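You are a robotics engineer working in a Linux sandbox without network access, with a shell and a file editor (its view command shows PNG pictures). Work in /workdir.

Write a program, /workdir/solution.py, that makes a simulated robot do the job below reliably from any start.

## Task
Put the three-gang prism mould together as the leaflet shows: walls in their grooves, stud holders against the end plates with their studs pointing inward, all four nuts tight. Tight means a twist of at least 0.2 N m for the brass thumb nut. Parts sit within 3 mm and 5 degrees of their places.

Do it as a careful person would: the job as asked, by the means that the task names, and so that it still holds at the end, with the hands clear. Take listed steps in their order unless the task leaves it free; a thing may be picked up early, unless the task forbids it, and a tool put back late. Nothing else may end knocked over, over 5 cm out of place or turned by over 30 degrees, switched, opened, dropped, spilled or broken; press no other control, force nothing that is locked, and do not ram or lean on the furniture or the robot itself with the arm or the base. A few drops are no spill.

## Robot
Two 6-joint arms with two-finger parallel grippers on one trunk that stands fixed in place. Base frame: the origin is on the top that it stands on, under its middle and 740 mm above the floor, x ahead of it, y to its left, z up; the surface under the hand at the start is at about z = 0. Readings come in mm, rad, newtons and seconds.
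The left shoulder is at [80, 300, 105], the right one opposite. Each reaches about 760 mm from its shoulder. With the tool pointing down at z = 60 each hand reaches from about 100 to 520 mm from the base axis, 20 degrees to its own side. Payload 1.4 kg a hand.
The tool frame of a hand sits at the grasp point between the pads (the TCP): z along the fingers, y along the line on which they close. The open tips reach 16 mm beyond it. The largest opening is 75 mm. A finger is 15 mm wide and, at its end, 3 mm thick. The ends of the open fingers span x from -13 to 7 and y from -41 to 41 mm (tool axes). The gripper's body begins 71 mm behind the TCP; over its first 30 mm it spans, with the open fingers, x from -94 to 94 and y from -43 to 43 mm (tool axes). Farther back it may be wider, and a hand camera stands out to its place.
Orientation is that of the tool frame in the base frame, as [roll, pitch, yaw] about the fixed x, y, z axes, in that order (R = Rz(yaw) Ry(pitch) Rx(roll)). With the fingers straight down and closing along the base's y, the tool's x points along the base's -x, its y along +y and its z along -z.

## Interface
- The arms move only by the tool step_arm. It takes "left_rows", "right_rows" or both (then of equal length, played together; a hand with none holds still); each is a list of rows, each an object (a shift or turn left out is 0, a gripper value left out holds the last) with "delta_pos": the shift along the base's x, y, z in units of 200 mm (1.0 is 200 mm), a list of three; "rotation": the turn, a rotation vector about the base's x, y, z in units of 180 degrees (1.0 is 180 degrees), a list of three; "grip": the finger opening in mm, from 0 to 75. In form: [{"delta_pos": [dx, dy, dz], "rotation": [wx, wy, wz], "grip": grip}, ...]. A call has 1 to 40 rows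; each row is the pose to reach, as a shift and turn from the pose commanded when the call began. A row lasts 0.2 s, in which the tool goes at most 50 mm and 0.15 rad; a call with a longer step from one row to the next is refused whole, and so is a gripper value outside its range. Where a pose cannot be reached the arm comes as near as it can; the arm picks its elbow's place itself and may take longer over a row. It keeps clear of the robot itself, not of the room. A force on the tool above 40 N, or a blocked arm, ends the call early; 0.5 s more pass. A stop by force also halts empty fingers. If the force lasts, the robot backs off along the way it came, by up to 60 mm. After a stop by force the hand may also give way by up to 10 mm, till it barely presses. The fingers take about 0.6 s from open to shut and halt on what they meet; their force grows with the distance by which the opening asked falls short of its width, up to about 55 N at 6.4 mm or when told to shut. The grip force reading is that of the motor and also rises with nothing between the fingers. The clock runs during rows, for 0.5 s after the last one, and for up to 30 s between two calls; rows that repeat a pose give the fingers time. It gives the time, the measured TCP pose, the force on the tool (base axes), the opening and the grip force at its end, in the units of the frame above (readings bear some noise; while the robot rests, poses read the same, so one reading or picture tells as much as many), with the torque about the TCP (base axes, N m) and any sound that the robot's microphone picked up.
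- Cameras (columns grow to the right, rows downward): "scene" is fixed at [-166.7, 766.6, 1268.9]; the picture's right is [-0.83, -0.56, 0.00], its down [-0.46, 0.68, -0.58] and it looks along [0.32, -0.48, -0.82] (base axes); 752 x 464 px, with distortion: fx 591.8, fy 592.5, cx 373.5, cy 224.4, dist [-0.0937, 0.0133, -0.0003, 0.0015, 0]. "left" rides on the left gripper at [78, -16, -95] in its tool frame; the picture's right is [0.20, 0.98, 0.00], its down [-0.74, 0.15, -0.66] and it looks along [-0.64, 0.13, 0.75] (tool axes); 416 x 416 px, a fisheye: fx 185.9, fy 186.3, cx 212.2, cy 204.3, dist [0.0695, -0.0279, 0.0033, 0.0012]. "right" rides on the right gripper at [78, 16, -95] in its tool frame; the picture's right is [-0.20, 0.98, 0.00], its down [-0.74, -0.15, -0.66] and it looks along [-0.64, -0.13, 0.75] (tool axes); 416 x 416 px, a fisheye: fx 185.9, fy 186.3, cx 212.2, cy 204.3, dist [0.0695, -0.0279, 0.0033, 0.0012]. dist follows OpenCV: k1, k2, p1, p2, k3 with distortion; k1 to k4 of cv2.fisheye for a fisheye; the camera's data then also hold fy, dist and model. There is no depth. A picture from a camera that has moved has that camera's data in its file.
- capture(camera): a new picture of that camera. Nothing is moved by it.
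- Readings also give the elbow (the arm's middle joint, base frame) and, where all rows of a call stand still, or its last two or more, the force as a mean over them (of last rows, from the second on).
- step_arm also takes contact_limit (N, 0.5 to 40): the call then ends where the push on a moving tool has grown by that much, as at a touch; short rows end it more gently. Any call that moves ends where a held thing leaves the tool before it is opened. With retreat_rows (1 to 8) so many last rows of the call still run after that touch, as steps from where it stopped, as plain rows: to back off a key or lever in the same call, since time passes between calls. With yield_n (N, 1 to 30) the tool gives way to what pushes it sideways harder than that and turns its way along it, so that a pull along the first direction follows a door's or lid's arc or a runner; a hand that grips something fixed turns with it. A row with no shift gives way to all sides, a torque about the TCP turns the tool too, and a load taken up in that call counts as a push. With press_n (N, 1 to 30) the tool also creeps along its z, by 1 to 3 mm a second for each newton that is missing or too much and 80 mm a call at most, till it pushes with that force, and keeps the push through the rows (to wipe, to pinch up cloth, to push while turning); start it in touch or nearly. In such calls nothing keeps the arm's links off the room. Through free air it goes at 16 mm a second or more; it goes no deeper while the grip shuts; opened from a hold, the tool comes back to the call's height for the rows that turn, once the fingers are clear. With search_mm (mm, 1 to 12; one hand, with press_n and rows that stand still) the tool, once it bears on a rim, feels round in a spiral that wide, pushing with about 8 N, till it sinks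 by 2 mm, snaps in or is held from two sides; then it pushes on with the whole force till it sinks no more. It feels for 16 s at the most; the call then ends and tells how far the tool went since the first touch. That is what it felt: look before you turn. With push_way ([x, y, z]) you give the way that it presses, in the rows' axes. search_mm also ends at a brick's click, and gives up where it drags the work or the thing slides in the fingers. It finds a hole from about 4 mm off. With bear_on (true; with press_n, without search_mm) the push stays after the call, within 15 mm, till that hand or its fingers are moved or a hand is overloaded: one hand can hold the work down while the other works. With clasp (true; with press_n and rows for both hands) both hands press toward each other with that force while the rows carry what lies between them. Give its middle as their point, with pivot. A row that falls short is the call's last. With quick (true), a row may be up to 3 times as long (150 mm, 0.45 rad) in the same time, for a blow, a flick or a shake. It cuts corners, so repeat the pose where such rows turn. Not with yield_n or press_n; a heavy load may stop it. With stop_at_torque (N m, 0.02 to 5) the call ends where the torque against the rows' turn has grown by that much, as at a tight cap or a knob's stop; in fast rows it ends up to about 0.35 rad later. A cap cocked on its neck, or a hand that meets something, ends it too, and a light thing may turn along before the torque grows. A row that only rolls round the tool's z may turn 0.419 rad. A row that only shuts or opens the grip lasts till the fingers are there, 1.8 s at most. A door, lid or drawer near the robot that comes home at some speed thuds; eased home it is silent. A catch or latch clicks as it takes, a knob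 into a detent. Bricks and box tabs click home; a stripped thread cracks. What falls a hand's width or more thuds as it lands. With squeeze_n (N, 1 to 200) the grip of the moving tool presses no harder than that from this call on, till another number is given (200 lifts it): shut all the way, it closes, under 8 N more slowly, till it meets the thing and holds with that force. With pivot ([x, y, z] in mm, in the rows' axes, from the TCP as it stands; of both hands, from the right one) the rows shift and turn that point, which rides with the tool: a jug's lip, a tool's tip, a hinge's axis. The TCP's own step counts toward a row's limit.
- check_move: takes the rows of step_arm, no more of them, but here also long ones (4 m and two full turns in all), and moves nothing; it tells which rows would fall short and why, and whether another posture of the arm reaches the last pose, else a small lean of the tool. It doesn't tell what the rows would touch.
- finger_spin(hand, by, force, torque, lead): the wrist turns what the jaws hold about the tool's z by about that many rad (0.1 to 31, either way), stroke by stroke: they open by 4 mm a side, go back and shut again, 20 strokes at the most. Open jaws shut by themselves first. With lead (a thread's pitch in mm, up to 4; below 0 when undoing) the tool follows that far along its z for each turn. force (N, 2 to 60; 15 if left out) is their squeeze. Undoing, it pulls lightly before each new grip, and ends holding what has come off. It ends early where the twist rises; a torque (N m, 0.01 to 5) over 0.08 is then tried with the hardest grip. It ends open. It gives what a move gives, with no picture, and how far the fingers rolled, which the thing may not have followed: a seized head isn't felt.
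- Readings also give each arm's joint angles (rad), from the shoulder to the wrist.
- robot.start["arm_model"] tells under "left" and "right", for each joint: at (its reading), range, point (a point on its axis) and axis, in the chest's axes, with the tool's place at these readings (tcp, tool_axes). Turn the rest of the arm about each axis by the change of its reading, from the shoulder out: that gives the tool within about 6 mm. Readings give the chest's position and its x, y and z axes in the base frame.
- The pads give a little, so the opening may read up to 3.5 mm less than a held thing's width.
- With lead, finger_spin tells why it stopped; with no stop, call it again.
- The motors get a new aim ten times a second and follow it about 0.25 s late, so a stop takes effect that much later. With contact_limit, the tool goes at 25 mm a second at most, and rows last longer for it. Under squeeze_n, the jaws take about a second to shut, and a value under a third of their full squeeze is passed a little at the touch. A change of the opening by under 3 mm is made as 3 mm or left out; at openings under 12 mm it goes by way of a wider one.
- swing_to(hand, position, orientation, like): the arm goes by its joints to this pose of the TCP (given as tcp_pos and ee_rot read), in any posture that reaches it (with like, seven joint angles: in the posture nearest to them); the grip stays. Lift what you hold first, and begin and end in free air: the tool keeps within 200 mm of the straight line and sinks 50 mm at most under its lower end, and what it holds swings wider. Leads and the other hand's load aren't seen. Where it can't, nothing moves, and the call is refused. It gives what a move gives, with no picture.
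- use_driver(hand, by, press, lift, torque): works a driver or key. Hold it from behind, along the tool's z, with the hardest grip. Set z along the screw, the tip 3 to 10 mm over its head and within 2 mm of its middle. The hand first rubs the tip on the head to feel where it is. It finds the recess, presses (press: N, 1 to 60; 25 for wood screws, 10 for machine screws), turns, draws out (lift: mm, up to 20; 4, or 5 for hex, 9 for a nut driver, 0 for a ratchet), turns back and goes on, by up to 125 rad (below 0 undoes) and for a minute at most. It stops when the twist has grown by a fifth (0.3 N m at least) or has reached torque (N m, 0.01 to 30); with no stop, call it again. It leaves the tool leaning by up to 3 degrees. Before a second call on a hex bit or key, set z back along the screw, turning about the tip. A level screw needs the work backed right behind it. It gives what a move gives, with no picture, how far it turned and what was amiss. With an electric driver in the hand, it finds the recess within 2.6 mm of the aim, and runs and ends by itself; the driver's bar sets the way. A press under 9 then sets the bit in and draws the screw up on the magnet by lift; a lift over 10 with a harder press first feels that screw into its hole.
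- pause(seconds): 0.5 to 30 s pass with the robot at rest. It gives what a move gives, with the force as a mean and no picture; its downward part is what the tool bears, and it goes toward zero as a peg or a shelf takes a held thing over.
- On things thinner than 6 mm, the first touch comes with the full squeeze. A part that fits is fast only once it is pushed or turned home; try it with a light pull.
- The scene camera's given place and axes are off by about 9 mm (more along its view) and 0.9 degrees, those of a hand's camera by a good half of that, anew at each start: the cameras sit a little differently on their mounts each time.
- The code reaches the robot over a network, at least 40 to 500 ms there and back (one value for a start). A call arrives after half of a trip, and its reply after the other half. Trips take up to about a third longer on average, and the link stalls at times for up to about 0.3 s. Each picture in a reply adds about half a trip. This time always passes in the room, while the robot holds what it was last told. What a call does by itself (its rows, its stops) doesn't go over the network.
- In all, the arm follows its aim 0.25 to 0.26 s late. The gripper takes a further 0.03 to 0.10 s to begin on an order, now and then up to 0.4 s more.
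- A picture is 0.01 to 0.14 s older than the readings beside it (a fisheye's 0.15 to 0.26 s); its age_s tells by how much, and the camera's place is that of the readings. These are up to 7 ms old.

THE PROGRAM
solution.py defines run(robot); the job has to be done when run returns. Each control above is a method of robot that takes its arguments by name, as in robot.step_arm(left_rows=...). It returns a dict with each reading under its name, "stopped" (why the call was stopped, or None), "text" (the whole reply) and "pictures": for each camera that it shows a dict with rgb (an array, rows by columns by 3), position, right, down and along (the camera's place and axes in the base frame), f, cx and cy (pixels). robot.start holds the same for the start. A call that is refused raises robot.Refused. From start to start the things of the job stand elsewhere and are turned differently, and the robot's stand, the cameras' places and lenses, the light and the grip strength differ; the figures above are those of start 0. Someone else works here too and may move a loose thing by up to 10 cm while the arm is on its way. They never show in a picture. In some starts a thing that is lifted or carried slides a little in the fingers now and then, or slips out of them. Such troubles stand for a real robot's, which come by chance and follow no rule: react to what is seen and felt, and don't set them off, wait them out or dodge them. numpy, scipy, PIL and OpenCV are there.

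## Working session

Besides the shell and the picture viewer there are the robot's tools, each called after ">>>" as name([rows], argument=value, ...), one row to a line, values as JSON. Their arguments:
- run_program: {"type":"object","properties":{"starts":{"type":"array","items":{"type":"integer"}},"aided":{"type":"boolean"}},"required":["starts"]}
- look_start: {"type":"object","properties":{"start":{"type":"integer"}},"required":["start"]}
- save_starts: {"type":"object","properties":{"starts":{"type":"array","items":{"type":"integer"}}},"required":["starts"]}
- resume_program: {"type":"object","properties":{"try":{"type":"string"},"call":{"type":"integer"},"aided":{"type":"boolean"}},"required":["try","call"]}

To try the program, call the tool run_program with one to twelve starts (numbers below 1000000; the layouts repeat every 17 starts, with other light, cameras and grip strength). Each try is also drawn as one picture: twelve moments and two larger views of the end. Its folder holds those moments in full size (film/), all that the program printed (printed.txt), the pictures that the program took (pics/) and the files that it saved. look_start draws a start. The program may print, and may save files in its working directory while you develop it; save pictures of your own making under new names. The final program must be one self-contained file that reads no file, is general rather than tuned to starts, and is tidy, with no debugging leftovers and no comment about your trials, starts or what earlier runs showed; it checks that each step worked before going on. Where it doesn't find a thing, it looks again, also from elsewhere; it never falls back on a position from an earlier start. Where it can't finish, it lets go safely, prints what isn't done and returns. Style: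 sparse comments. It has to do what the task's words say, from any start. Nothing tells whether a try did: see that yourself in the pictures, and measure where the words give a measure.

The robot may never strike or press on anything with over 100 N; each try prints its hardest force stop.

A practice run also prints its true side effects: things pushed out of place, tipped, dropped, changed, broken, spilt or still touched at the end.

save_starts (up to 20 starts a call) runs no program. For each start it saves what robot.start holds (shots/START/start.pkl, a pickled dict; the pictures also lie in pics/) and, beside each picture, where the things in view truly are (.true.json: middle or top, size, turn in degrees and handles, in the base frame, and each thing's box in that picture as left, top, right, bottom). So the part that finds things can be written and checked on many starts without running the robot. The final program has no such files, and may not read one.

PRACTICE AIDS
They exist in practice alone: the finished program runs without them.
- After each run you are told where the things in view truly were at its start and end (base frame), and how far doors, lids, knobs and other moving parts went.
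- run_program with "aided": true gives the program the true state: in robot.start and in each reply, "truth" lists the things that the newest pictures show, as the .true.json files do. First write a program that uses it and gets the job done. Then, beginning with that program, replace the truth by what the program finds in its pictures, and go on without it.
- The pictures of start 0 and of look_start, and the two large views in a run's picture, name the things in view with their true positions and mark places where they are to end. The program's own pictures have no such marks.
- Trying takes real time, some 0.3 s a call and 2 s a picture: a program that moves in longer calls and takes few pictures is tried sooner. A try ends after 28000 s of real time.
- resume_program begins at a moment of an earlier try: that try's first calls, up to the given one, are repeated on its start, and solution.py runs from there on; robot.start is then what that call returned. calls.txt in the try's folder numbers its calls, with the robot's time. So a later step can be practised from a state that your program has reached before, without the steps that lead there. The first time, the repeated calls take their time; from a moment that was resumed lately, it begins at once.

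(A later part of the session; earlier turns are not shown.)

```bash
cd /workdir && cat src/a_geometry.py src/b_shapes.py src/c_view.py
```

```text
from itertools import product

import cv2
import numpy as np
from scipy.spatial import ConvexHull, cKDTree
from scipy.spatial.transform import Rotation

X, Y, Z = np.eye(3)
DEG = np.pi / 180


# ---------------------------------------------------------------- geometry

def unit(v):
    return v / (np.linalg.norm(v, axis=-1, keepdims=True) + 1e-12)


def rot(vec):
    return Rotation.from_rotvec(vec).as_matrix()


def rotvec(R):
    return Rotation.from_matrix(R).as_rotvec()


def frame(pos=(0, 0, 0), turn=(0, 0, 0)):
    """A 4x4 pose from a position and a rotation vector or matrix."""
    T = np.eye(4)
    T[:3, :3] = turn if np.ndim(turn) == 2 else rot(np.array(turn, float))
    T[:3, 3] = pos
    return T


def flat_pose(x, y, z, yaw):
    return frame((x, y, z), Z * yaw)


def inv(T):
    return frame(-T[:3, :3].T @ T[:3, 3], T[:3, :3].T)


def apply(T, points):
    """Points moved by a pose, or by each pose of a batch."""
    points = np.asarray(points, float)
    origin = T[..., :3, 3] if points.ndim == 1 or T.ndim == 2 else T[..., None, :3, 3]
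    return points @ np.swapaxes(T[..., :3, :3], -1, -2) + origin


def shifted(T, d):
    T = np.array(T)
    T[..., :3, 3] += d
    return T


def turned(T, point, vec):
    """T turned about a point."""
    return frame(point, vec) @ frame(-np.asarray(point, float)) @ T


def nudged(T, d):
    """T shifted by d[:3] and turned about its own origin by d[3:], in the outer axes."""
    return frame(T[:3, 3] + d[:3], rot(d[3:]) @ T[:3, :3])


def gap(A, B):
    """The nudge that takes A to B."""
    return np.r_[B[:3, 3] - A[:3, 3], rotvec(B[:3, :3] @ A[:3, :3].T)]


def blend(A, B, t):
    return nudged(A, gap(A, B) * t)


def yaw_of(T):
    return np.arctan2(T[1, 0], T[0, 0])


def wrap(a, period=2 * np.pi):
    return (a + period / 2) % period - period / 2


def turn_angle(a, b, axis):
    """The angle about the axis that takes a towards b."""
    a = a - (a @ axis)[..., None] * axis
    b = b - (b @ axis)[..., None] * axis
    return np.arctan2(np.cross(a, b) @ axis, np.sum(a * b, -1))


def axis_turns(axis, angles):
    K = np.cross(np.eye(3), axis)
    a = np.asarray(angles)[..., None, None]
    return np.eye(3) + np.sin(a) * K + (1 - np.cos(a)) * (K @ K)


class Chain:
    """Kinematics of one arm: a turntable, three parallel pitch joints, a yaw and a roll joint."""

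    def __init__(self, model, chest):
        self.used = [i for i, a in enumerate(model["axis"]) if np.any(a)]
        pick = lambda key: np.array(model[key], float)[self.used]
        self.at, self.range = pick("at"), pick("range")
        self.axis = unit(pick("axis")) @ chest[:3, :3].T
        self.point = apply(chest, pick("point"))
        u, _, vt = np.linalg.svd(np.array(model["tool_axes"]).T)
        self.tool = chest @ frame(model["tcp"], u @ vt)
        a, p = self.axis, self.point
        self.wrist = p[5] + a[5] * ((p[4] - p[5]) @ a[5])
        self.straight = self.at[2] - turn_angle(p[2] - p[1], p[3] - p[2], a[1])

    def links(self, q):
        """The motion of each link from the model's posture; q may be a batch."""
        q = np.asarray(q, float)
        T = np.broadcast_to(np.eye(4), q.shape[:-1] + (4, 4))
        out = []
        for j in range(6):
            S = np.zeros_like(T)
            S[..., :3, :3] = axis_turns(self.axis[j], q[..., j] - self.at[j])
            S[..., :3, 3] = self.point[j] - S[..., :3, :3] @ self.point[j]
            S[..., 3, 3] = 1
            T = T @ S
            out.append(T)
        return out

    def forward(self, q):
        return self.links(q)[-1] @ self.tool

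    def joints(self, q):
        """Points on the joints' axes, and the axes."""
        links = self.links(q)
        points = [L[..., :3, :3] @ p + L[..., :3, 3] for L, p in zip(links, self.point)]
        axes = [L[..., :3, :3] @ a for L, a in zip(links, self.axis)]
        return np.stack(points, -2), np.stack(axes, -2)

    def jacobian(self, q):
        points, axes = self.joints(q)
        return np.vstack([np.cross(axes, self.forward(q)[:3, 3] - points).T, axes.T])

    def inverse(self, T):
        """Joint angles for a batch of poses, and the room left to full stretch (mm) and to the stops (rad)."""
        a, p = self.axis, self.point
        M = T @ inv(self.tool)
        R = M[..., :3, :3]
        wrist = R @ self.wrist + M[..., :3, 3]
        d1 = turn_angle(self.wrist - p[0], wrist - p[0], a[0])
        back = axis_turns(a[0], -d1)
        R = back @ R
        wrist = (back @ (wrist - p[0])[..., None])[..., 0] + p[0]
        roll = R @ a[5]
        side = np.sign(np.cross(a[4], a[5]) @ a[1])
        d5 = side * (np.arcsin(np.clip(roll @ a[1], -1, 1)) - np.arcsin(a[5] @ a[1]))
        R5 = axis_turns(a[4], d5)
        pitch = turn_angle(R5 @ a[5], roll, a[1])
        Rp = axis_turns(a[1], pitch)
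        d6 = turn_angle(a[4], np.swapaxes(Rp @ R5, -1, -2) @ R @ a[4], a[5])
        reach = wrist - Rp @ (self.wrist - p[3]) - p[1]
        upper, fore = p[2] - p[1], p[3] - p[2]
        l1, l2, r = np.linalg.norm(upper), np.linalg.norm(fore), np.linalg.norm(reach, axis=-1)
        bend0 = turn_angle(upper, fore, a[1])
        d3 = np.sign(bend0) * np.arccos(np.clip((r * r - l1 * l1 - l2 * l2) / (2 * l1 * l2), -1, 1)) - bend0
        d2 = turn_angle(upper + axis_turns(a[1], d3) @ fore, reach, a[1])
        q = self.at + np.stack([d1, d2, d3, pitch - d2 - d3, d5, d6], -1)
        middle = self.range.mean(1)
        q = middle + wrap(q - middle)
        return q, l1 + l2 - r, np.minimum(q - self.range[:, 0], self.range[:, 1] - q).min(-1)


# ---------------------------------------------------------------- shapes of the parts (mm)

PLATE, HEIGHT, BAR = 10.0, 40.0, 10.0
STUD_X, STUD_Y, STUD_TOP = 95.0, 50.0, 68.0
GROOVES = (-75.0, -25.0, 25.0, 75.0)
BAYS = (-50.0, 0.0, 50.0)


class Shape:
    """Edge samples for fitting to pictures, and boxes that stand for the solid."""

    def __init__(self, spacing=3.0):
        self.spacing = spacing
        self.samples = np.zeros((0, 4, 3))
        self.tags = np.zeros(0, "U8")
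        self.weights = np.zeros(0)
        self.rods = []
        self.boxes = np.zeros((0, 2, 3))

    def add(self, tag, weight, *columns):
        rows = np.stack(np.broadcast_arrays(*columns), 1).astype(float)
        self.weights = np.r_[self.weights, [weight] * len(rows)]
        self.samples = np.concatenate([self.samples, rows])
        self.tags = np.concatenate([self.tags, [tag] * len(rows)])

    def edge(self, a, b, face, other, tag):
        a, b = np.array(a, float), np.array(b, float)
        length = np.linalg.norm(b - a)
        n = max(1, int(round((length - 2) / self.spacing)))
        t = 0.5 + (np.arange(n) - (n - 1) / 2) * max(length - 2, 0) / n / length
        bevel = 0.15 * (face + other) * (tag != "finger")
        self.add(tag, np.clip(np.sqrt(20 / n), 0.5, 2), a + t[:, None] * (b - a) - bevel, unit(b - a), face, other)

    def ring(self, centre, radius, face, tag, outward=True):
        n = max(10, int(2 * np.pi * radius / self.spacing))
        u = unit(np.cross(face, (0.3, 0.5, 0.7)))
        radial = axis_turns(face, np.arange(n) * 2 * np.pi / n) @ u
        self.add(tag, 1 if outward else 2, centre + radius * radial, np.cross(face, radial), face, radial if outward else face)

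    def prism(self, outline, low, high):
        """An upright prism over a counter-clockwise outline."""
        corners = np.c_[np.array(outline, float), np.zeros(len(outline))]
        along = unit(np.roll(corners, -1, 0) - corners)
        sides = np.cross(along, Z)
        for i, a in enumerate(corners):
            b = corners[(i + 1) % len(corners)]
            self.edge(a + high * Z, b + high * Z, Z, sides[i], "top")
            self.edge(a + low * Z, b + low * Z, -Z, sides[i], "foot")
            if np.cross(along[i - 1], along[i])[2] > 0.9:
                self.edge(a + low * Z, a + high * Z, sides[i - 1], sides[i], "upright")

    def box(self, low, high):
        self.boxes = np.concatenate([self.boxes, [[low, high]]])

    def block(self, x, y, low, high):
        self.prism([(-x, -y), (x, -y), (x, y), (-x, y)], low, high)
        self.box((-x, -y, low), (x, y, high))

    def rod(self, a, b, radius, tag="rod"):
        self.rods.append((np.array(a, float), np.array(b, float), radius, tag))

    def edges_from(self, eye):
        """Points, tangents, tags and weights of the edges that face an eye given in the shape's frame."""
        P, tangent, face, other = np.moveaxis(self.samples, 1, 0)
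        sight = unit(eye - P)
        facing = np.maximum(np.sum(face * sight, 1), np.sum(other * sight, 1))
        weights = self.weights * np.clip(facing / 0.3, 0, 1) * np.where(self.tags == "foot", 0.6, 1)
        parts = [[column[facing > 0.05] for column in (P, tangent, self.tags, weights)]]
        for a, b, radius, tag in self.rods:
            axis = unit(b - a)
            out = (eye - a) - axis * ((eye - a) @ axis)
            c = radius / max(np.linalg.norm(out), radius * 1.001)
            n = max(2, int(np.linalg.norm(b - a) / self.spacing))
            line = a + ((np.arange(n) + 0.5) / n)[:, None] * (b - a)
            for s in (-1, 1):
                rim = radius * (c * unit(out) + s * np.sqrt(1 - c * c) * np.cross(axis, unit(out)))
                parts.append((line + rim, np.tile(axis, (n, 1)), np.array([tag] * n), np.full(n, min(1, 1.5 * np.sqrt(1 - c * c)))))
        return [np.concatenate(column) for column in zip(*parts)]


def rounded(x, y, radius):
    return [((x - radius) * sx + radius * np.cos(a), (y - radius) * sy + radius * np.sin(a))
            for k, (sx, sy) in enumerate([(1, 1), (-1, 1), (-1, -1), (1, -1)])
            for a in (k + np.linspace(0, 1, 4)) * np.pi / 2]


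def make_shapes():
    """Every long part lies along its x; a part's origin is the middle of its foot."""
    base = Shape(4.0)
    base.prism(rounded(125, 100, 8), 0, PLATE)
    base.box((-123, -98, 0), (123, 98, PLATE))
    for x in (-STUD_X, STUD_X):
        for y in (-STUD_Y, STUD_Y):
            base.rod((x, y, PLATE + 1), (x, y, STUD_TOP - 2), 3.0)
            base.box((x - 2, y - 2, PLATE), (x + 2, y + 2, STUD_TOP))

    end = Shape()
    notches = [c for g in GROOVES[::-1] for c in ((g + 5.5, 7), (g + 5.5, 3), (g - 5.5, 3), (g - 5.5, 7))]
    end.prism([(-88, -7), (88, -7), (88, 7)] + notches + [(-88, 7)], 0, HEIGHT)
    end.box((-88, -7, 0), (88, 3, HEIGHT))
    limits = [-88] + [g + s for g in GROOVES for s in (-5.5, 5.5)] + [88]
    for a, b in zip(limits[::2], limits[1::2]):
        end.box((a, 2, 0), (b, 7, HEIGHT))

    bar = Shape()
    bar.block(88, 15, 0, BAR)
    for x in (-STUD_Y, STUD_Y):
        end.ring(np.array((x, 0, HEIGHT)), 3.3, Z, "hole", outward=False)
        bar.ring(np.array((x, 0, BAR)), 3.3, Z, "hole", outward=False)

    wall = Shape()
    wall.block(91.5, 5, 0, HEIGHT)

    holder = Shape(2.0)
    holder.block(19.5, 4, 0, 39)
    holder.rod((0, 5, 19.5), (0, 18, 19.5), 3.0)
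    holder.box((-2, 4, 17.5), (2, 19, 21.5))

    nut = Shape(2.0)
    nut.ring(16 * Z, 13, Z, "top")
    nut.ring(0 * Z, 13, -Z, "foot")
    nut.ring(16 * Z, 3.2, Z, "hole", outward=False)
    nut.rod(Z, 15 * Z, 13, "upright")
    nut.box((-11.5, -5.5, 0), (11.5, 5.5, 16))
    nut.box((-5.5, -11.5, 0), (5.5, 11.5, 16))
    nut.box((-9, -9, 0), (9, 9, 16))

    rack = Shape(4.0)
    rack.block(64, 90, 0, 8)
    for slot in (-60, 0, 60):
        for y in (slot - 7.5, slot + 7.5):
            rack.prism([(-60, y - 3), (60, y - 3), (60, y + 3), (-60, y + 3)], 8, 16)
            rack.box((-60, y - 3, 8), (60, y + 3, 16))

    leaflet = Shape(10.0)
    leaflet.block(210, 150, -3, 0)
    leaflet.box((-210, -150, -90), (210, 150, 0))
    leaflet.box((-210, -90, -175), (210, 30, 0))
    return dict(base=base, end=end, wall=wall, holder=holder, bar=bar, nut=nut, rack=rack, leaflet=leaflet)


SHAPES = make_shapes()


def blocked(points, eye, boxes):
    """Which points the boxes hide from the eye."""
    d = (eye - points)[:, None]
    d = np.where(np.abs(d) < 1e-9, 1e-9, d)
    a = (boxes[:, 0] + 0.25 - points[:, None]) / d
    b = (boxes[:, 1] - 0.25 - points[:, None]) / d
    enter, leave = np.minimum(a, b).max(-1), np.maximum(a, b).min(-1)
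    return ((enter < leave) & (leave > 0) & (enter < 1)).any(1)


# The hand, in the tool's frame. A finger's points are (x, thickness from its pad, z).
FINGER_OUTLINE = [(-46.6, 1.7, -30.6), (-16.8, 0, 4), (-5.1, 0, 16.4), (4.8, 0, 16.4),
                  (6.2, 2.1, 16.4), (6.2, 7.1, -11.3), (6.6, 23.1, -50.8)]
FINGER_HULLS = [[(x, t, z) for x, z, thick in levels for t in (0, thick)] for levels in (
    [(6.5, 16.5, 2.3), (-5.2, 16.5, 2.3), (-17, 4, 4), (6.5, -11.3, 7.3), (-30, -11.3, 6)],
    [(6.5, -11.3, 7.3), (-30, -11.3, 6), (7, -51, 25), (7, -72, 25), (-68, -58, 20), (-68, -72, 20)])]
RAIL = [(x, y, z) for x in (-94, 4) for y in (-45, 45) for z in (-58, -95)]


def finger_points(points, side, opening):
    points = np.array(points, float)
    return np.c_[points[:, 0], side * (points[:, 1] + opening / 2), points[:, 2]]


def finger_shape(opening):
    shape = Shape(2.0)
    for side in (-1, 1):
        corners = finger_points(FINGER_OUTLINE, side, opening)
        for a, b in zip(corners, corners[1:]):
            shape.edge(a, b, X, X, "finger")
    return shape


# ---------------------------------------------------------------- pictures and edge fitting

def sample(image, uv):
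    flat = uv.reshape(-1, 2).astype(np.float32)
    pad = -len(flat) % 512
    grid = np.concatenate([flat, np.zeros((pad, 2), np.float32)]).reshape(-1, 512, 2)
    values = cv2.remap(image, grid, None, cv2.INTER_LINEAR, borderMode=cv2.BORDER_REPLICATE)
    return values.reshape((-1,) + image.shape[2:])[:len(flat)].reshape(uv.shape[:-1] + image.shape[2:])


class View:
    """A picture with its lens, its pose and a mask of the pixels that show the room."""

    def __init__(self, picture):
        self.rgb = np.asarray(picture["rgb"])
        self.fisheye = picture.get("model") == "fisheye"
        self.focal = np.array([picture["f"], picture.get("fy", picture["f"])])
        self.centre = np.array([picture["cx"], picture["cy"]])
        self.dist = np.array(picture.get("dist", np.zeros(5)), float)
        u, _, vt = np.linalg.svd(np.stack([picture["right"], picture["down"], picture["along"]], 1))
        self.pose = frame(picture["position"], u @ vt)
        h, w = self.rgb.shape[:2]
        self.mask = np.zeros((h, w), np.uint8)
        self.mask[3:-3, 3:-3] = 1
        if self.fisheye:
            v, u = np.mgrid[:h, :w]
            self.mask &= np.hypot(u - self.centre[0], v - self.centre[1]) < 1.13 * self.focal[0]
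        self.clear, self.open, self.hand = self.mask, self.mask, []
        self.image = self.rgb.astype(np.float32)
        self.fields = {}

    def project(self, P):
        """Pixels of points given in the camera's frame."""
        x, y, z, k = P[..., 0], P[..., 1], P[..., 2], self.dist
        if self.fisheye:
            r = np.hypot(x, y) + 1e-9
            angle = np.minimum(np.arctan2(r, z), 1.6)
            t = angle * angle
            scale = angle * (1 + t * (k[0] + t * (k[1] + t * (k[2] + t * k[3])))) / r
            return np.stack([x * scale, y * scale], -1) * self.focal + self.centre
        a, b = np.clip(x / np.maximum(z, 1), -1.2, 1.2), np.clip(y / np.maximum(z, 1), -1.2, 1.2)
        t = a * a + b * b
        scale = 1 + t * (k[0] + t * (k[1] + t * k[4]))
        return np.stack([a * scale + 2 * k[2] * a * b + k[3] * (t + 2 * a * a),
                         b * scale + 2 * k[3] * a * b + k[2] * (t + 2 * b * b)], -1) * self.focal + self.centre

    def pixels(self, points):
        return self.project(apply(inv(self.pose), points))

    def rays(self, uv):
        """Unit directions, in the camera's frame, of pixels."""
        uv = np.asarray(uv, float)
        guess = (uv - self.centre) / self.focal
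        for _ in range(8):
            r = np.linalg.norm(guess, axis=-1, keepdims=True) + 1e-9
            ray = np.concatenate([guess * np.sin(r) / r, np.cos(r)] if self.fisheye else [guess, np.ones_like(r)], -1)
            guess = guess + (uv - self.project(100 * ray)) / self.focal
        return unit(ray)

    def shows(self, uv, mask):
        h, w = mask.shape
        u, v = np.rint(uv[..., 0]).astype(int), np.rint(uv[..., 1]).astype(int)
        return mask[np.clip(v, 0, h - 1), np.clip(u, 0, w - 1)] > 0

    def sees(self, points):
        """Which points lie in the picture and not behind the hand."""
        P = apply(inv(self.pose), points)
        uv = self.project(P)
        seen = self.shows(uv, self.mask) & (P[:, 2] > 0)
        for planes in self.hand:
            doubt = np.flatnonzero(seen & ~self.shows(uv, self.clear))
            rate = P[doubt] @ planes[:, :3].T
            t = (1.2 - planes[:, 3]) / np.where(np.abs(rate) < 1e-9, 1e-9, rate)
            enter, leave = np.where(rate < 0, t, 0).max(1), np.where(rate < 0, 1, t).min(1)
            seen[doubt] = enter > np.minimum(leave, 1)
        return seen

    def field(self, blur):
        """Thinned edges as vectors at twice their angle, spread by a blur."""
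        if not self.fields:
            image = cv2.GaussianBlur(self.image, (0, 0), 0.8)
            gx, gy = [steps(cv2.Sobel(image, -1, dx, 1 - dx, scale=1 / 8), image) for dx in (1, 0)]
            xx, xy, yy = np.sum(gx * gx, -1), np.sum(gx * gy, -1), np.sum(gy * gy, -1)
            level = cv2.blur(image.mean(-1), (9, 9)) / 100 + 0.2
            strength, angle = np.sqrt(np.hypot(xx - yy, 2 * xy) / level), np.arctan2(2 * xy, xx - yy)
            grid = np.stack(np.meshgrid(*[np.arange(n, dtype=np.float32) for n in strength.shape[::-1]]), -1)
            across = np.stack([np.cos(angle / 2), np.sin(angle / 2)], -1)
            ridge = np.maximum(*[cv2.remap(strength, grid + s * across, None, cv2.INTER_LINEAR) for s in (-1, 1)]) <= strength
            self.fields[0] = (clearness(strength) * ridge * self.mask)[..., None] * np.stack([np.cos(angle), np.sin(angle)], -1)
        if blur not in self.fields:
            self.fields[blur] = cv2.GaussianBlur(self.fields[0], (0, 0), blur) * (2.5 * blur)
        return self.fields[blur]

    def match(self, blur, uv, normal):
        """How well the picture shows edges with these normals at these pixels: about 1 on a clear edge."""
        found = sample(self.field(blur), uv)
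        return np.minimum(found[..., 0] * (normal[..., 0] ** 2 - normal[..., 1] ** 2) + found[..., 1] * 2 * normal[..., 0] * normal[..., 1], 1)


def steps(change, colour):
    """A change of colour, weighted so that a change of tint counts more than one of light."""
    light = change.mean(-1, keepdims=True)
    return np.concatenate([light, 1.15 * (change - light * colour / (colour.mean(-1, keepdims=True) + 5))], -1)


def clearness(strength):
    return strength ** 2 / (strength ** 2 + 4.0 ** 2)


class Edges:
    """The edges of some parts as a view should show them, and the steps in colour found across them."""
    STEP = 0.5

    def __init__(self, view, parts, others, pivot):
        eye = view.pose[:3, 3]
        columns = []
        for shape, T in parts:
            P, tangent, tags, weight = shape.edges_from(apply(inv(T), eye))
            columns.append((apply(T, P), tangent @ T[:3, :3].T, tags, weight))
        P, tangent, tags, weight = [np.concatenate(c) for c in zip(*columns)]
        keep = view.sees(P)
        for shape, T in list(parts) + list(others):
            if len(shape.boxes):
                keep[keep] = ~blocked(apply(inv(T), P[keep]), apply(inv(T), eye), shape.boxes)
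        P, tangent, tags = P[keep], tangent[keep], tags[keep]
        uv = view.pixels(P)
        slope = np.stack([view.pixels(P + 0.01 * e) - uv for e in (X, Y, Z)], -1) / 0.01
        along = np.einsum("nij,nj->ni", slope, tangent)
        stretch = np.linalg.norm(along, axis=1)
        along = unit(along)
        normal = along[:, ::-1] * (1, -1)
        self.view, self.points, self.tags, self.uv, self.normal, self.stretch = view, P, tags, uv, normal, stretch
        self.motion = np.concatenate([slope, np.cross((P - pivot)[:, None], slope)], -1)
        self.jacobian = np.einsum("ni,nij->nj", normal, self.motion)
        self.offsets = np.arange(-5, 5.01, self.STEP)
        if not len(P):
            self.strength = np.zeros((0, len(self.offsets)))
            self.weight = np.zeros(0)
            return
        line = uv[:, None] + self.offsets[:, None] * normal[:, None]
        spread = np.clip(stretch, 0.7, 1.5)[:, None, None] * along[:, None]
        spread[tags == "hole"] *= 0.5
        profile = sum(sample(view.image, line + s * spread) for s in (-1, 0, 1)) / 3
        profile = cv2.GaussianBlur(profile, (7, 1), 1.0)
        change = steps(np.gradient(profile, self.STEP, axis=1), profile)
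        level = np.sqrt(profile.mean(-1).mean(-1, keepdims=True) / 100 + 0.2)
        self.strength = np.linalg.norm(change, axis=-1) / level * view.shows(line, view.mask)
        self.weight = weight[keep] * np.clip(stretch * 1.2, 0.05, 1) * self.apart()

    def apart(self):
        """Low for samples that run too close beside another edge to be told from it."""
        _, near = cKDTree(self.uv).query(self.uv, [k + 1 for k in range(min(14, len(self.uv)))])
        d = self.uv[near] - self.uv[:, None]
        across = np.abs(np.sum(d * self.normal[:, None], -1))
        beside = np.sum(d * d, -1) - across ** 2 < (2.2 * np.maximum(self.stretch, 0.5)[:, None]) ** 2
        beside &= (np.abs(np.sum(self.normal[near] * self.normal[:, None], -1)) > 0.8) & (across > 0.45)
        nearest = np.where(beside, across, 9).min(1)
        return np.clip((nearest - 1.5) / 2.5, 0.1, 1)

    def peaks(self, count=4):
        """Offsets and strengths of the strongest steps across each sample."""
        s = self.strength
        mid, left, right = s[:, 1:-1], s[:, :-2], s[:, 2:]
        height = np.where((mid >= left) & (mid > right) & (left > 0) & (right > 0), mid, 0)
        place = self.offsets[1:-1] + self.STEP * 0.5 * (left - right) / np.minimum(left - 2 * mid + right, -1e-6)
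        best = np.argsort(-height, 1)[:, :count]
        return np.take_along_axis(place, best, 1), np.take_along_axis(height, best, 1)


def search(edges, spread, rng):
    """Distinct nudges from a normal prior, best first, that lay the edges on those of their pictures."""
    n = spread.shape[1]
    total = sum(e.weight.sum() for e in edges)
    picks = [(e, rng.choice(len(e.uv), 1 + int(160 * e.weight.sum() / total), p=e.weight / e.weight.sum())) for e in edges if len(e.uv)]
    J = np.concatenate([e.jacobian[i] for e, i in picks]) @ spread
    metric = J.T @ J / len(J)

    def score(tries, blur):
        found = [e.view.match(blur, e.uv[i] + (tries @ (e.motion[i] @ spread).reshape(-1, n).T).reshape(len(tries), -1, 2), e.normal[i])
                 for e, i in picks]
        return np.concatenate(found, 1).mean(1) - 0.005 * np.sum(tries * tries, 1)

    size = np.sqrt(np.trace(metric))
    blurs = [b for b in (6.0, 3.5, 2.0) if b < size / 2.2] + [1.2, 1.2, 1.2]
    kept = rng.normal(size=(int(np.clip(150 * size, 400, 2500)), n)) * 1.2
    kept = kept[np.argsort(-score(kept, blurs[0]))[:40]]
    for blur, count in zip(blurs, np.geomspace(36, 12, len(blurs)).astype(int)):
        stride = np.linalg.cholesky(np.linalg.inv(metric * n / (1.3 * blur) ** 2 + 3 * np.eye(n)))
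        tries = kept[:, None] + (rng.normal(size=(len(kept), 24, n)) * np.linspace(0, 1.5, 24)[:, None]) @ stride.T
        scores = score(tries.reshape(-1, n), blur).reshape(len(kept), -1)
        kept = tries[np.arange(len(kept)), scores.argmax(1)][np.argsort(-scores.max(1))[:count]]
    distinct = []
    for u in kept:
        if all((u - v) @ metric @ (u - v) > 1.0 for v in distinct):
            distinct.append(u)
    return [spread @ u for u in distinct]


class Fit:
    """Moves parts as one body, within a prior given as a 6 x n square root of a covariance, onto a picture's edges."""

    def __init__(self, views, parts, spread, pivot, others=(), seek=3):
        self.pivot, self.spread = np.array(pivot, float), spread
        self.look = lambda: [Edges(v, [(s, self.moved(T)) for s, T in parts], others, self.pivot + self.nudge[:3]) for v in views]
        self.nudge = np.zeros(6)
        self.support = self.seen = 0.0
        self.merit = -1.0
        self.info = np.zeros((6, 6))
        self.edges = self.look()
        if sum(len(e.uv) for e in self.edges) < 8:
            return
        best = dict(vars(self))
        for self.nudge in search(self.edges, spread, np.random.default_rng(0))[:seek] if seek else [self.nudge]:
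            if self.settle() and self.merit > best["merit"]:
                best = dict(vars(self))
            if best["support"] > 0.9:
                break
        vars(self).update(best)

    def settle(self):
        for widths in ((1.6, 1.3, 1.1), (1.0, 0.8, 0.7)):
            self.edges = self.look()
            if sum(len(e.uv) for e in self.edges) < 8:
                return False
            self.refine(widths)
        return True

    def moved(self, T):
        centre = frame(self.pivot)
        return nudged(centre, self.nudge) @ inv(centre) @ T

    def refine(self, widths):
        edges = [e for e in self.edges if len(e.uv)]
        J = np.concatenate([e.jacobian for e in edges])
        weight = np.concatenate([e.weight for e in edges])
        place, height = [np.concatenate(c) for c in zip(*[e.peaks() for e in edges])]
        rows, step = np.arange(len(J)), np.zeros(6)
        A = J @ self.spread
        now = np.linalg.lstsq(self.spread, self.nudge, rcond=None)[0]
        for width in np.repeat(widths, 2):
            miss = place - (J @ step)[:, None]
            trust = clearness(height) / (1 + (miss / width) ** 2) ** 2
            best = np.argmax(trust * (0.5 + height / (height.max(1, keepdims=True) + 1e-6)), 1)
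            w = weight * trust[rows, best] / 0.8 ** 2
            u = np.linalg.solve(A.T @ (w[:, None] * A) + np.eye(len(now)), A.T @ (w * place[rows, best]) - now)
            step = self.spread @ u
        self.nudge = np.r_[self.nudge[:3] + step[:3], rotvec(rot(step[3:]) @ rot(self.nudge[3:]))]
        self.info = J.T @ (w[:, None] * J)
        self.miss = miss[rows, best]
        self.hit = (np.abs(self.miss) < 1.0) * np.clip(height[rows, best] / 2.0 - 0.5, 0, 1)
        self.tags = np.concatenate([e.tags for e in edges])
        self.points = np.concatenate([e.points for e in edges])
        self.weight = weight
        self.seen = weight.sum()
        self.support = weight @ self.hit / self.seen
        self.merit = weight @ (self.hit * clearness(height[rows, best]) * (1 - self.miss ** 2 / 2)) / self.seen - 0.005 * np.sum((now + u) ** 2)


def prior(shift, turn):
    """Independent standard deviations in mm and degrees, each one number or three."""
    sigma = np.r_[np.ones(3) * shift, np.ones(3) * turn * DEG]
    return np.diag(sigma)[:, sigma > 0]


def about(spread, pivot, other):
    """A prior about one pivot as one about another."""
    return np.vstack([spread[:3] + np.cross(spread[3:].T, np.subtract(other, pivot)).T, spread[3:]])


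def joined(*spreads):
    """The prior of the sum of independent nudges."""
    values, vectors = np.linalg.eigh(sum(s @ s.T for s in spreads))
    return (vectors * np.sqrt(np.maximum(values, 0)))[:, values > 1e-10]


def mask_hand(view, mount, opening):
    """Takes the hand's own fingers and body out of the view's mask, and notes how far off they are."""
    hulls = [finger_points(h, side, opening) for h in FINGER_HULLS for side in (-1, 1)] + [np.array(RAIL, float)]
    hulls.append(np.array([(x, y, z) for x in (-75, -12) for y in (-30, 30) for z in (-90, -200)], float))
    hidden = np.zeros_like(view.mask)
    for corners in hulls:
        corners = apply(inv(mount), corners)
        t = np.linspace(0, 1, 4)[:, None, None, None]
        uv = view.project((corners[:, None] * t + corners * (1 - t)).reshape(-1, 3))
        cv2.fillConvexPoly(hidden, cv2.convexHull(np.rint(uv).astype(np.int32)), 1)
        view.hand.append(ConvexHull(corners).equations)
    view.clear = view.mask & (1 - cv2.dilate(hidden, cv2.getStructuringElement(cv2.MORPH_ELLIPSE, (7, 7))))
```

```bash
cd /workdir && cat src/cc_hunt.py src/d_arm.py src/e_plan.py
```

```text
# ---------------------------------------------------------------- looking for parts all over a picture

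COLOURS = dict(base="steel", end="steel", wall="steel", holder="brass", nut="brass", bar="blue", rack="wood", leaflet="white")
# Turns about its x (degrees) in which a part can lie on a flat top, the usual one first.
RESTS = dict(base=(0,), rack=(0,), leaflet=(60,), end=(0, 90, -90), wall=(0, 90), bar=(0, 90), holder=(0, 90, -48), nut=(0, 90))


def middle_of(kind):
    return np.array((0, 0, SHAPES[kind].boxes[0, 1, 2] / 2))


def colour_map(view, colour):
    """From 0 to 1, how well each pixel shows this material."""
    r, g, b = np.moveaxis(np.log(cv2.GaussianBlur(view.image, (0, 0), 0.8) + 6), -1, 0)
    lit = view.mask > 0
    warm, yellow = r - b, g - 0.46 * r - 0.54 * b
    warm, yellow = warm - np.percentile(warm[lit], 15), yellow - np.median(yellow[lit])
    ramp = lambda value, low, high: np.clip((value - low) / (high - low), 0, 1)
    grey = ramp(warm, 0.48, 0.22) * ramp(warm, -0.4, -0.2)
    maps = dict(steel=grey, blue=ramp(warm, -0.2, -0.45), brass=ramp(yellow, 0.09, 0.2) * ramp(warm, 0.3, 0.5),
                wood=ramp(warm - np.median(warm[lit & (warm > 0.3)]), 0.03, 0.2), white=grey * ramp(g - np.median(g[lit]), 0.15, 0.45))
    return maps[colour].astype(np.float32)


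def blot(view, mask, centres, radii):
    """Clears from the mask what these balls cover."""
    P = apply(inv(view.pose), centres)
    distance = np.linalg.norm(P, axis=1)
    for uv, radius, far, ahead in zip(view.project(P), np.broadcast_to(radii, len(P)), distance, P[:, 2] > 0):
        if ahead and far > 1.3 * radius:
            cv2.circle(mask, tuple(int(c) for c in uv), int(1.05 * view.focal[0] * np.arcsin(radius / far) + 1), 0, -1)
    return mask


class Hunt:
    """Searches one view for the poses of one kind of part. A state is x, y, lift, yaw, pitch and roll of the part's middle."""

    def __init__(self, view, kind, floor, rng):
        self.view, self.kind, self.floor, self.rng = view, kind, floor, rng
        shape, self.middle = SHAPES[kind], middle_of(kind)
        picks = np.searchsorted(np.cumsum(shape.weights), (np.arange(90) + 0.5) / 90 * shape.weights.sum())
        self.samples = shape.samples[picks].astype(np.float32)
        self.corners = shape.samples[:, 0][ConvexHull(shape.samples[:, 0]).vertices] - self.middle
        self.corners = np.vstack([self.corners] + [rod[1] - self.middle for rod in shape.rods])
        self.size = np.linalg.norm(self.corners, axis=1).max()
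        self.core = (self.middle + 0.7 * (self.samples[::4, 0] - self.middle)).astype(np.float32)
        self.colour = colour_map(view, COLOURS[kind])

    def poses(self, states):
        x, y, lift, yaw, pitch, roll = states.T
        T = np.tile(np.eye(4), (len(states), 1, 1))
        T[:, :3, :3] = axis_turns(Z, yaw) @ axis_turns(Y, pitch) @ axis_turns(X, roll)
        z = self.floor(states[:, :2]) + np.abs(lift) - (T[:, 2, :3] @ self.corners.T).min(1)
        T[:, :3, 3] = np.c_[x, y, z] - T[:, :3, :3] @ self.middle
        return T

    def score(self, states, blur):
        view = self.view
        M = (inv(view.pose) @ self.poses(states)).astype(np.float32)
        P = apply(M, self.samples[:, 0])
        tangent, face, other = [self.samples[:, i] @ np.swapaxes(M[:, :3, :3], 1, 2) for i in (1, 2, 3)]
        sight, uv = -unit(P), view.project(P)
        along = view.project(P + tangent) - uv
        weight = np.clip(np.maximum(np.sum(face * sight, -1), np.sum(other * sight, -1)) / 0.3, 0, 1)
        weight *= np.minimum(np.linalg.norm(along, axis=-1) * np.linalg.norm(P, axis=-1) / view.focal[0], 1) * np.where(face @ view.pose[2, :3] < -0.5, 0.4, 1)
        seen = view.shows(uv, view.open)
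        edges = np.sum(weight * seen * view.match(blur, uv, unit(along)[..., ::-1] * (1, -1)), 1) / (np.sum(weight * (0.4 + 0.6 * seen), 1) + 1)
        uv = view.project(apply(M, self.core))
        seen = view.shows(uv, view.open)
        colour = np.sum(seen * sample(self.colour, uv), 1) / np.sum(0.4 + 0.6 * seen, 1)
        return (edges + 0.15) * (0.25 + colour)

    def seeds(self, count, fresh, rests, wobble):
        """Random states under pixels of the part's colour."""
        view, rng = self.view, self.rng
        chance = self.colour * fresh
        chance = (chance / (cv2.blur(self.colour, (31, 31)) + 0.05) if self.size < 100 else chance).ravel().astype(float)
        if chance.sum() < 5:
            return np.zeros((0, 6))
        v, u = np.unravel_index(rng.choice(len(chance), count, p=chance / chance.sum()), fresh.shape)
        states = np.zeros((count, 6))
        states[:, 3] = rng.uniform(-np.pi, np.pi, count)
        states[:, [2, 4, 5]] = rng.normal(size=(count, 3)) * wobble
        states[:, 5] += rng.choice(RESTS[self.kind][:rests], count) * DEG
        rays, eye = view.rays(np.c_[u, v]) @ view.pose[:3, :3].T, view.pose[:3, 3]
        height = apply(self.poses(states), self.middle)[:, 2] * rng.uniform(0.9, 2 if self.size < 100 else 1.1, count)
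        states[:, :2] = (eye + rays * ((height - eye[2]) / np.minimum(rays[:, 2], -0.01))[:, None])[:, :2]
        if self.kind == "leaflet":
            states[:, 3] = np.arctan2(states[:, 1], states[:, 0]) - np.pi / 2 + rng.normal(0, 0.3, count)
        ahead, aside = (220, 330) if self.kind == "base" else (420, 400) if self.kind == "leaflet" else (470, 720)
        return states[(rays[:, 2] < -0.1) & (np.abs(states[:, 0] - 360) < ahead) & (np.abs(states[:, 1]) < aside)]

    def best(self, states, scores, count, apart):
        """The best states, no two of them alike."""
        order = np.argsort(-scores)[:12 * count]
        marks = apply(self.poses(states[order]), [self.middle, self.middle + self.size * X, self.middle + self.size * Z / 3])
        free, kept = np.ones(len(order), bool), []
        while free.any() and len(kept) < count:
            i = np.argmax(free)
            kept.append(order[i])
            free &= np.linalg.norm(marks - marks[i], axis=-1).max(1) > apart
        return states[kept], scores[kept]

    def run(self, fresh, rests=1, wobble=(0, 0, 0), count=2500):
        """Likely poses with their scores, in the first so many rests, give or take a wobble in lift, pitch and roll."""
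        states = self.seeds(count, fresh, rests, wobble)
        if not len(states):
            return []
        pixel = np.median(np.linalg.norm(np.c_[states[:, :2], 0 * states[:, 0]] - self.view.pose[:3, 3], axis=1)) / self.view.focal[0]
        blurs = [b for b in (8.0, 4.0) if b * pixel < self.size / 6] + [2.5, 2.5, 1.5, 1.5, 1.2]
        free = np.r_[1, 1, wobble[0] / 10, 1.5 / self.size, np.sign(wobble[1:]) / (self.size, np.ptp(self.corners[:, 1:], axis=0).max() / 2)]
        scores = self.score(states, blurs[0])
        for blur, keep in zip(blurs, np.geomspace(50, 14, len(blurs)).astype(int)):
            states, _ = self.best(states, scores, keep, 0.5 * self.size)
            steps = self.rng.normal(size=(len(states), 20, 6)) * free * blur * pixel * np.linspace(0, 1.3, 20)[:, None]
            slide = self.rng.normal(size=steps.shape[:2]) * np.linspace(0, 0.03 * blur * self.size, 20)
            steps[..., :2] += slide[..., None] * np.c_[np.cos(states[:, 3]), np.sin(states[:, 3])][:, None]
            tries = states[:, None] + steps
            scores = self.score(tries.reshape(-1, 6), blur).reshape(len(states), -1)
            states, scores = tries[np.arange(len(states)), scores.argmax(1)], scores.max(1)
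        states, scores = self.best(states, scores, 12, 0.25 * self.size)
        return list(zip(scores, self.poses(states)))


# ---------------------------------------------------------------- one arm

DOWN = np.diag([-1.0, 1.0, -1.0])
STIFFNESS = np.array([80.0, 80.0, 80.0, 10.0, 10.0, 10.0])
FRICTION = np.array([6, 11, 10, 7, 7, 7]) / 1000
# Joint offsets (rad), give of the four loaded joints (rad per N m) and shift of the arm's foot (mm).
ERROR_MEAN = np.r_[np.zeros(6), 0.0015, 0.008, 0.011, 0.015, np.zeros(3)]
ERROR_SPREAD = np.r_[0.02, 0.02, 0.03, 0.045, 0.035, 0.035, 0.002, 0.004, 0.008, 0.01, 8, 5, 6]


def camera_mount(name):
    side = 1 if name == "right" else -1
    along = unit(np.array([-0.643, -0.133 * side, 0.7545]))
    right = np.array([-0.203 * side, 0.979, 0])
    right = unit(right - along * (along @ right))
    return frame((78, 16 * side, -95), np.stack([right, np.cross(along, right), along], 1))


class Arm:
    """Moves an arm by its joints, and corrects its readings by a model of its errors that pictures teach."""

    def __init__(self, robot, name):
        self.robot, self.name = robot, name
        self.side = 1 if name == "left" else -1
        chest = frame(robot.start["chest position"], np.array(robot.start["chest axes"], float).T)
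        self.chain = Chain(robot.start["arm_model"][name], chest)
        self.error = ERROR_MEAN.copy()
        self.mount = camera_mount(name)
        self.load = (0.0, np.zeros(3))
        self.part = self.held = self.view = None
        self.opening = 75.0
        self.home = self.chain.inverse(frame(self.chain.point[0] * (1, 1, 0), Z * self.side * 0.44) @ frame((150, 0, 185), DOWN))[0]
        self.parked = True
        self.note(robot.start)
        self.aim = self.q.copy()

    def note(self, reply):
        read = lambda key: reply[self.name + key]
        pose = frame(read("_tcp_pos"), Rotation.from_euler("xyz", read("_ee_rot")).as_matrix())
        q = np.array(read("_joint angles"), float)[self.chain.used]
        trust = np.repeat((0.0007 / 0.15, 0.0007 / 0.001), 3)
        J = trust[:, None] * self.chain.jacobian(q)
        self.q = q + np.linalg.solve(J.T @ J + np.eye(6), J.T @ (trust * gap(self.chain.forward(q), pose)))
        self.width, self.force = read("_gripper_width"), np.array(read("_contact_force"), float)
        self.reply = reply

    def torques(self, q, own=True):
        """Gravity's torque on each joint (N m) from the load and, if asked, the arm's own weight."""
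        points, axes = self.chain.joints(q)
        tool = self.chain.forward(q)
        weights = [(apply(tool, self.load[1]), self.load[0], 6)]
        if own:
            weights += [(points[..., 1:3, :].mean(-2), 1.2, 2), (points[..., 2:4, :].mean(-2), 1.0, 3), (points[..., 3, :], 0.45, 4),
                        (apply(tool, (-44, 0, -166)), 0.4, 5), (apply(tool, (-35, 0, -100)), 0.9, 6)]
        return sum(np.sum(axes * np.cross(at[..., None, :] - points, -0.00981 * mass * Z), -1) * (np.arange(6) < borne)
                   for at, mass, borne in weights)

    def bend(self, q):
        return self.error[:6] + np.r_[0, self.error[6:10], 0] * self.torques(q)

    def pose(self, q=None):
        """Where the tool truly is at these readings of the joints."""
        q = self.q if q is None else q
        return shifted(self.chain.forward(q + self.bend(q)), self.error[10:])

    def error_slope(self, q):
        J = self.chain.jacobian(q + self.bend(q))
        return np.hstack([J, (J * self.torques(q))[:, 1:5], np.eye(6)[:, :3]])

    def solve(self, T):
        """Joint readings for a batch of tool poses, and the room (rad) that is left to the joints' stops."""
        true, stretch, _ = self.chain.inverse(shifted(T, -self.error[10:]))
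        q = true - self.bend(true - self.bend(true))
        low, high = self.chain.range.T
        low = np.maximum(low, np.where(np.arange(6) == 2, self.chain.straight + 0.2, low))
        room = np.minimum(q - low, high - q).min(-1)
        return q, np.where(stretch > 1, room, stretch / 200 - 0.2)

    def body(self):
        """Balls that cover the arm and its hand."""
        points = self.chain.joints(self.q)[0] + self.error[10:]
        links = np.vstack([np.linspace(a, b, 8) for a, b in zip(points[:3], points[1:4])] + [np.linspace(points[3], points[4], 3)])
        hand = hand_balls(self.name, self.opening)
        return np.vstack([links, apply(self.pose(), hand[:, :3])]), np.r_[np.full(len(links), 48), hand[:, 3] + 6]

    def aim_for(self, q):
        """The command under which the joints come to these readings with the load."""
        return q - self.torques(q, own=False) / STIFFNESS

    def drag(self, q):
        """How far the joints trail their command by friction."""
        return FRICTION + 0.15 * np.abs(self.aim_for(q) - q)

    def play(self, aims, grip=None, **options):
        """Commands these joint angles, one to a row; False if the robot stopped short."""
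        if grip is not None:
            self.opening = grip
        aims = np.atleast_2d(aims)
        while len(aims):
            start = self.chain.forward(self.aim)
            steps = np.array([gap(start, T) for T in self.chain.forward(aims[:40])])
            steps = steps[:max(1, np.argmax(np.r_[np.linalg.norm(steps[:, 3:], axis=1) > 2.8, True]))]
            rows = [dict(delta_pos=list(d[:3] / 200), rotation=list(d[3:] / np.pi)) for d in steps]
            if grip is not None:
                rows[0]["grip"] = float(grip)
            self.note(self.robot.step_arm(**{self.name + "_rows": rows}, **options))
            self.aim, aims = aims[len(steps) - 1], aims[len(steps):]
            if self.reply["stopped"]:
                self.anchor(self.aim_for(self.q))
                return False
        return True

    def glide(self, aims, speed=200.0, rest=0, **options):
        """Commands a path through these joint angles that starts and ends gently (speed in mm/s)."""
        knots = np.vstack([self.aim, aims])
        t = np.linspace(0, len(knots) - 1, 20 * len(knots))
        path = np.stack([np.interp(t, np.arange(len(knots)), column) for column in knots.T], 1)
        poses = self.chain.forward(path)
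        shift = np.linalg.norm(np.diff(poses[:, :3, 3], axis=0), axis=1)
        turn = np.linalg.norm(np.diff(poses[:, :3, :3], axis=0), axis=(1, 2)) / np.sqrt(2)
        length = np.r_[0, np.cumsum(np.maximum(shift, 310 * turn) + 1e-9)]
        count = int(np.ceil(length[-1] / (0.2 * speed))) + (2 if length[-1] > 0.2 * speed else 0)
        pace = np.minimum(1, np.minimum(np.arange(count) + 0.6, np.arange(count)[::-1] + 0.6) / 2)
        marks = np.cumsum(pace) / pace.sum() * length[-1]
        rows = np.stack([np.interp(marks, length, column) for column in path.T], 1)
        return self.play(np.vstack([rows] + [rows[-1]] * rest), **options)

    def anchor(self, aim):
        """Gives an absolute command, after a call that has moved the command by itself."""
        T = self.chain.forward(aim)
        self.aim = np.array(aim)
        self.note(self.robot.swing_to(hand=self.name, position=list(T[:3, 3]), like=list(self.reply[self.name + "_joint angles"]),
                                      orientation=list(Rotation.from_matrix(T[:3, :3]).as_euler("xyz"))))

    def press(self, force, search=0, rows=2):
        """Pushes down, feeling round for the way in if asked, and then rests on what it has met."""
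        self.play([self.aim] * rows, press_n=force, push_way=[0, 0, -1], **(dict(search_mm=search) if search else {}))
        self.anchor(self.q)

    def grip(self, opening, rows=3, **options):
        return self.play([self.aim] * rows, opening, **options)

    def look(self):
        view = View(self.robot.capture(camera=self.name)["pictures"][self.name])
        view.pose = self.pose() @ self.mount
        mask_hand(view, self.mount, self.width)
        self.view = view
        return view


# ---------------------------------------------------------------- room to move, grasps

def hand_balls(name, opening):
    """Centres and radii of balls that cover the hand, in the tool's frame."""
    levels = [(16.5, -5, 2.3), (11, -10, 3.3), (5, -16, 4.4), (-3, -23, 5.8), (-11, -30, 7.3), (-20, -38, 11), (-30, -46, 15),
              (-40, -55, 19), (-50, -64, 23)]
    finger = [(x, t, z) for z, far, thick in levels for x in np.linspace(far, 6.4, int((6.4 - far) / 7) + 2) for t in (0, thick)]
    balls = [np.c_[finger_points(finger, side, opening), np.zeros(len(finger))] for side in (-1, 1)]
    y = camera_mount(name)[1, 3]
    body = [(x, y, -74, 18) for x in (-82, -60, -38, -14) for y in (-33, -11, 11, 33)]
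    body += [(80, y, -100, 28), (50, 0.7 * y, -115, 18), (20, 0.4 * y, -125, 18), (-44, 0, -110, 42), (-44, 0, -155, 42), (-44, 0, -205, 62)]
    return np.vstack(balls + [body])


def part_balls(kind, radius):
    """Balls of this radius over a part's boxes."""
    grids = [np.stack(np.meshgrid(*[np.linspace(a, b, int((b - a) / 13) + 2) for a, b in box.T]), -1).reshape(-1, 3)
             for box in SHAPES[kind].boxes]
    points = np.vstack(grids)
    return np.c_[points, np.full(len(points), radius)]


def clearance(centres, radii, obstacles, floor=True):
    """For each set of balls in a batch, the least distance (up to 30 mm) to the table and the obstacles."""
    least = np.minimum((centres[..., 2] - radii).min(-1), 30) if floor else np.full(centres.shape[:-2], 30.0)
    flat, radii = centres.reshape(-1, 3), np.broadcast_to(radii, centres.shape[:-1]).ravel()
    owner = np.repeat(np.arange(least.size), centres.shape[-2])
    least = np.array(least).ravel()
    low, high = flat.min(0) - 95, flat.max(0) + 95
    for boxes, T in obstacles:
        corners = apply(T, boxes.mean((0, 1))) + np.outer((-1, 1), np.abs(T[:3, :3]) @ np.ptp(boxes, axis=(0, 1)))
        if (corners[0] > high).any() or (corners[1] < low).any():
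            continue
        local = apply(inv(T), flat)
        outside = np.maximum(boxes[:, 0].min(0) - local, local - boxes[:, 1].max(0)).max(1)
        near = np.flatnonzero(outside - radii < least[owner])
        d = np.maximum(boxes[:, 0] - local[near, None], local[near, None] - boxes[:, 1])
        distance = np.linalg.norm(np.maximum(d, 0), axis=-1) + np.minimum(d.max(-1), 0)
        np.minimum.at(least, owner[near], distance.min(1) - radii[near])
    return least.reshape(centres.shape[:-2])


def room_for(balls, poses, obstacles, floor=True):
    return clearance(apply(poses, balls[:, :3]), balls[:, 3], obstacles, floor)


def grasps(top, tips, tilts, shifts=(0,), yaws=(0,)):
    """Tool poses that close along an upright part's y with the fingertips at these heights, and what each costs."""
    corners = finger_points(FINGER_OUTLINE[1:4] + [(6.4, 0, 16.4)], 1, 0)
    poses, costs = [], []
    for tip, yaw, tilt, shift in product(tips, yaws, tilts, shifts):
        R = rot(Y * tilt * DEG) @ DOWN
        pad = R @ (0, 0, 6 if tip < 15 else 11)
        poses.append(frame(turn=Z * yaw * DEG) @ frame((shift - pad[0], 0, tip - (corners @ R.T)[:, 2].min()), R))
        costs.append((tilt / 20) ** 2 + abs(shift) / 8 + (tip - tips[0]) / 6)
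    sighted = apply(np.array(poses), camera_mount("left")[:3, 3])[:, 2] > top + 36
    return np.array(poses)[sighted], np.array(costs)[sighted]


class Kind:
    """How a kind of part is handled: its mass (kg), its width between the pads, how deep it goes into its seat,
    its grasps, and the turns (degrees) that leave it looking the same."""

    def __init__(self, mass, width, depth, holds, *turns):
        self.mass, self.width, self.depth = mass, width, depth
        self.grasps, self.costs = holds
        self.turns = np.array([np.eye(3)] + [rot(v * DEG) for v in turns])


TILTS = range(-42, 43, 6)
FLIPS = (180 * X, 180 * Y, 180 * Z)
KINDS = dict(end=Kind(0.70, 14, 58, grasps(40, (12, 21), TILTS, (0, -9, 9, -18, 18), (0, 180)), 180 * Y),
             wall=Kind(0.57, 10, 40, grasps(40, (12, 21), TILTS, (0, -9, 9, -18, 18)), *FLIPS),
             holder=Kind(0.11, 8, 40, grasps(39, (28,), TILTS, (-5, 0, 5), (0, 180)), 90 * Y, 180 * Y, 270 * Y),
             bar=Kind(0.40, 30, 18, grasps(10, (2.5,), range(-24, 25, 6), (0, -8, 8)), *FLIPS),
             nut=Kind(0.07, 26, 8, grasps(16, (4,), range(-30, 31, 6)), *[a * Z for a in range(20, 360, 20)]))


def twins(kind, pose):
    """The poses that look the same as this one and stand as nearly upright as any of them."""
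    poses = np.array([pose @ frame(middle_of(kind), R) @ frame(-middle_of(kind)) for R in KINDS[kind].turns])
    return poses[poses[:, 2, 2] > poses[:, 2, 2].max() - 0.1]


def seats(kind):
    """The places of a kind of part, in the base plate's frame."""
    if kind == "end":
        return [flat_pose(s * STUD_X, 0, PLATE, s * np.pi / 2) for s in (1, -1)]
    if kind == "wall":
        return [flat_pose(0, y, PLATE, 0) for y in GROOVES]
    if kind == "holder":
        return [flat_pose(s * (STUD_X - 11), y, PLATE, s * np.pi / 2) for s in (1, -1) for y in BAYS]
    if kind == "bar":
        return [flat_pose(s * STUD_X, 0, PLATE + HEIGHT, np.pi / 2) for s in (1, -1)]
    return [flat_pose(x, y, PLATE + HEIGHT + BAR, 0) for x in (STUD_X, -STUD_X) for y in (STUD_Y, -STUD_Y)]


def hold_costs(arm, tools, obstacles, lift, opening):
    """How awkward each of these tool poses is, also when lifted; infinite where it cannot be taken."""
    stack = np.stack([tools, shifted(tools, Z * lift)])
    room = arm.solve(stack)[1].min(0)
    costs = np.where(room > 0.04, 0.1 / np.maximum(room, 0.04), np.inf)
    good = np.isfinite(costs)
    if good.any() and obstacles is not None:
        clear = room_for(hand_balls(arm.name, opening), stack[:, good], obstacles).min(0)
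        costs[good] += np.where(clear > 1.5, 3 / np.maximum(clear, 1.5), np.inf)
    return costs
```

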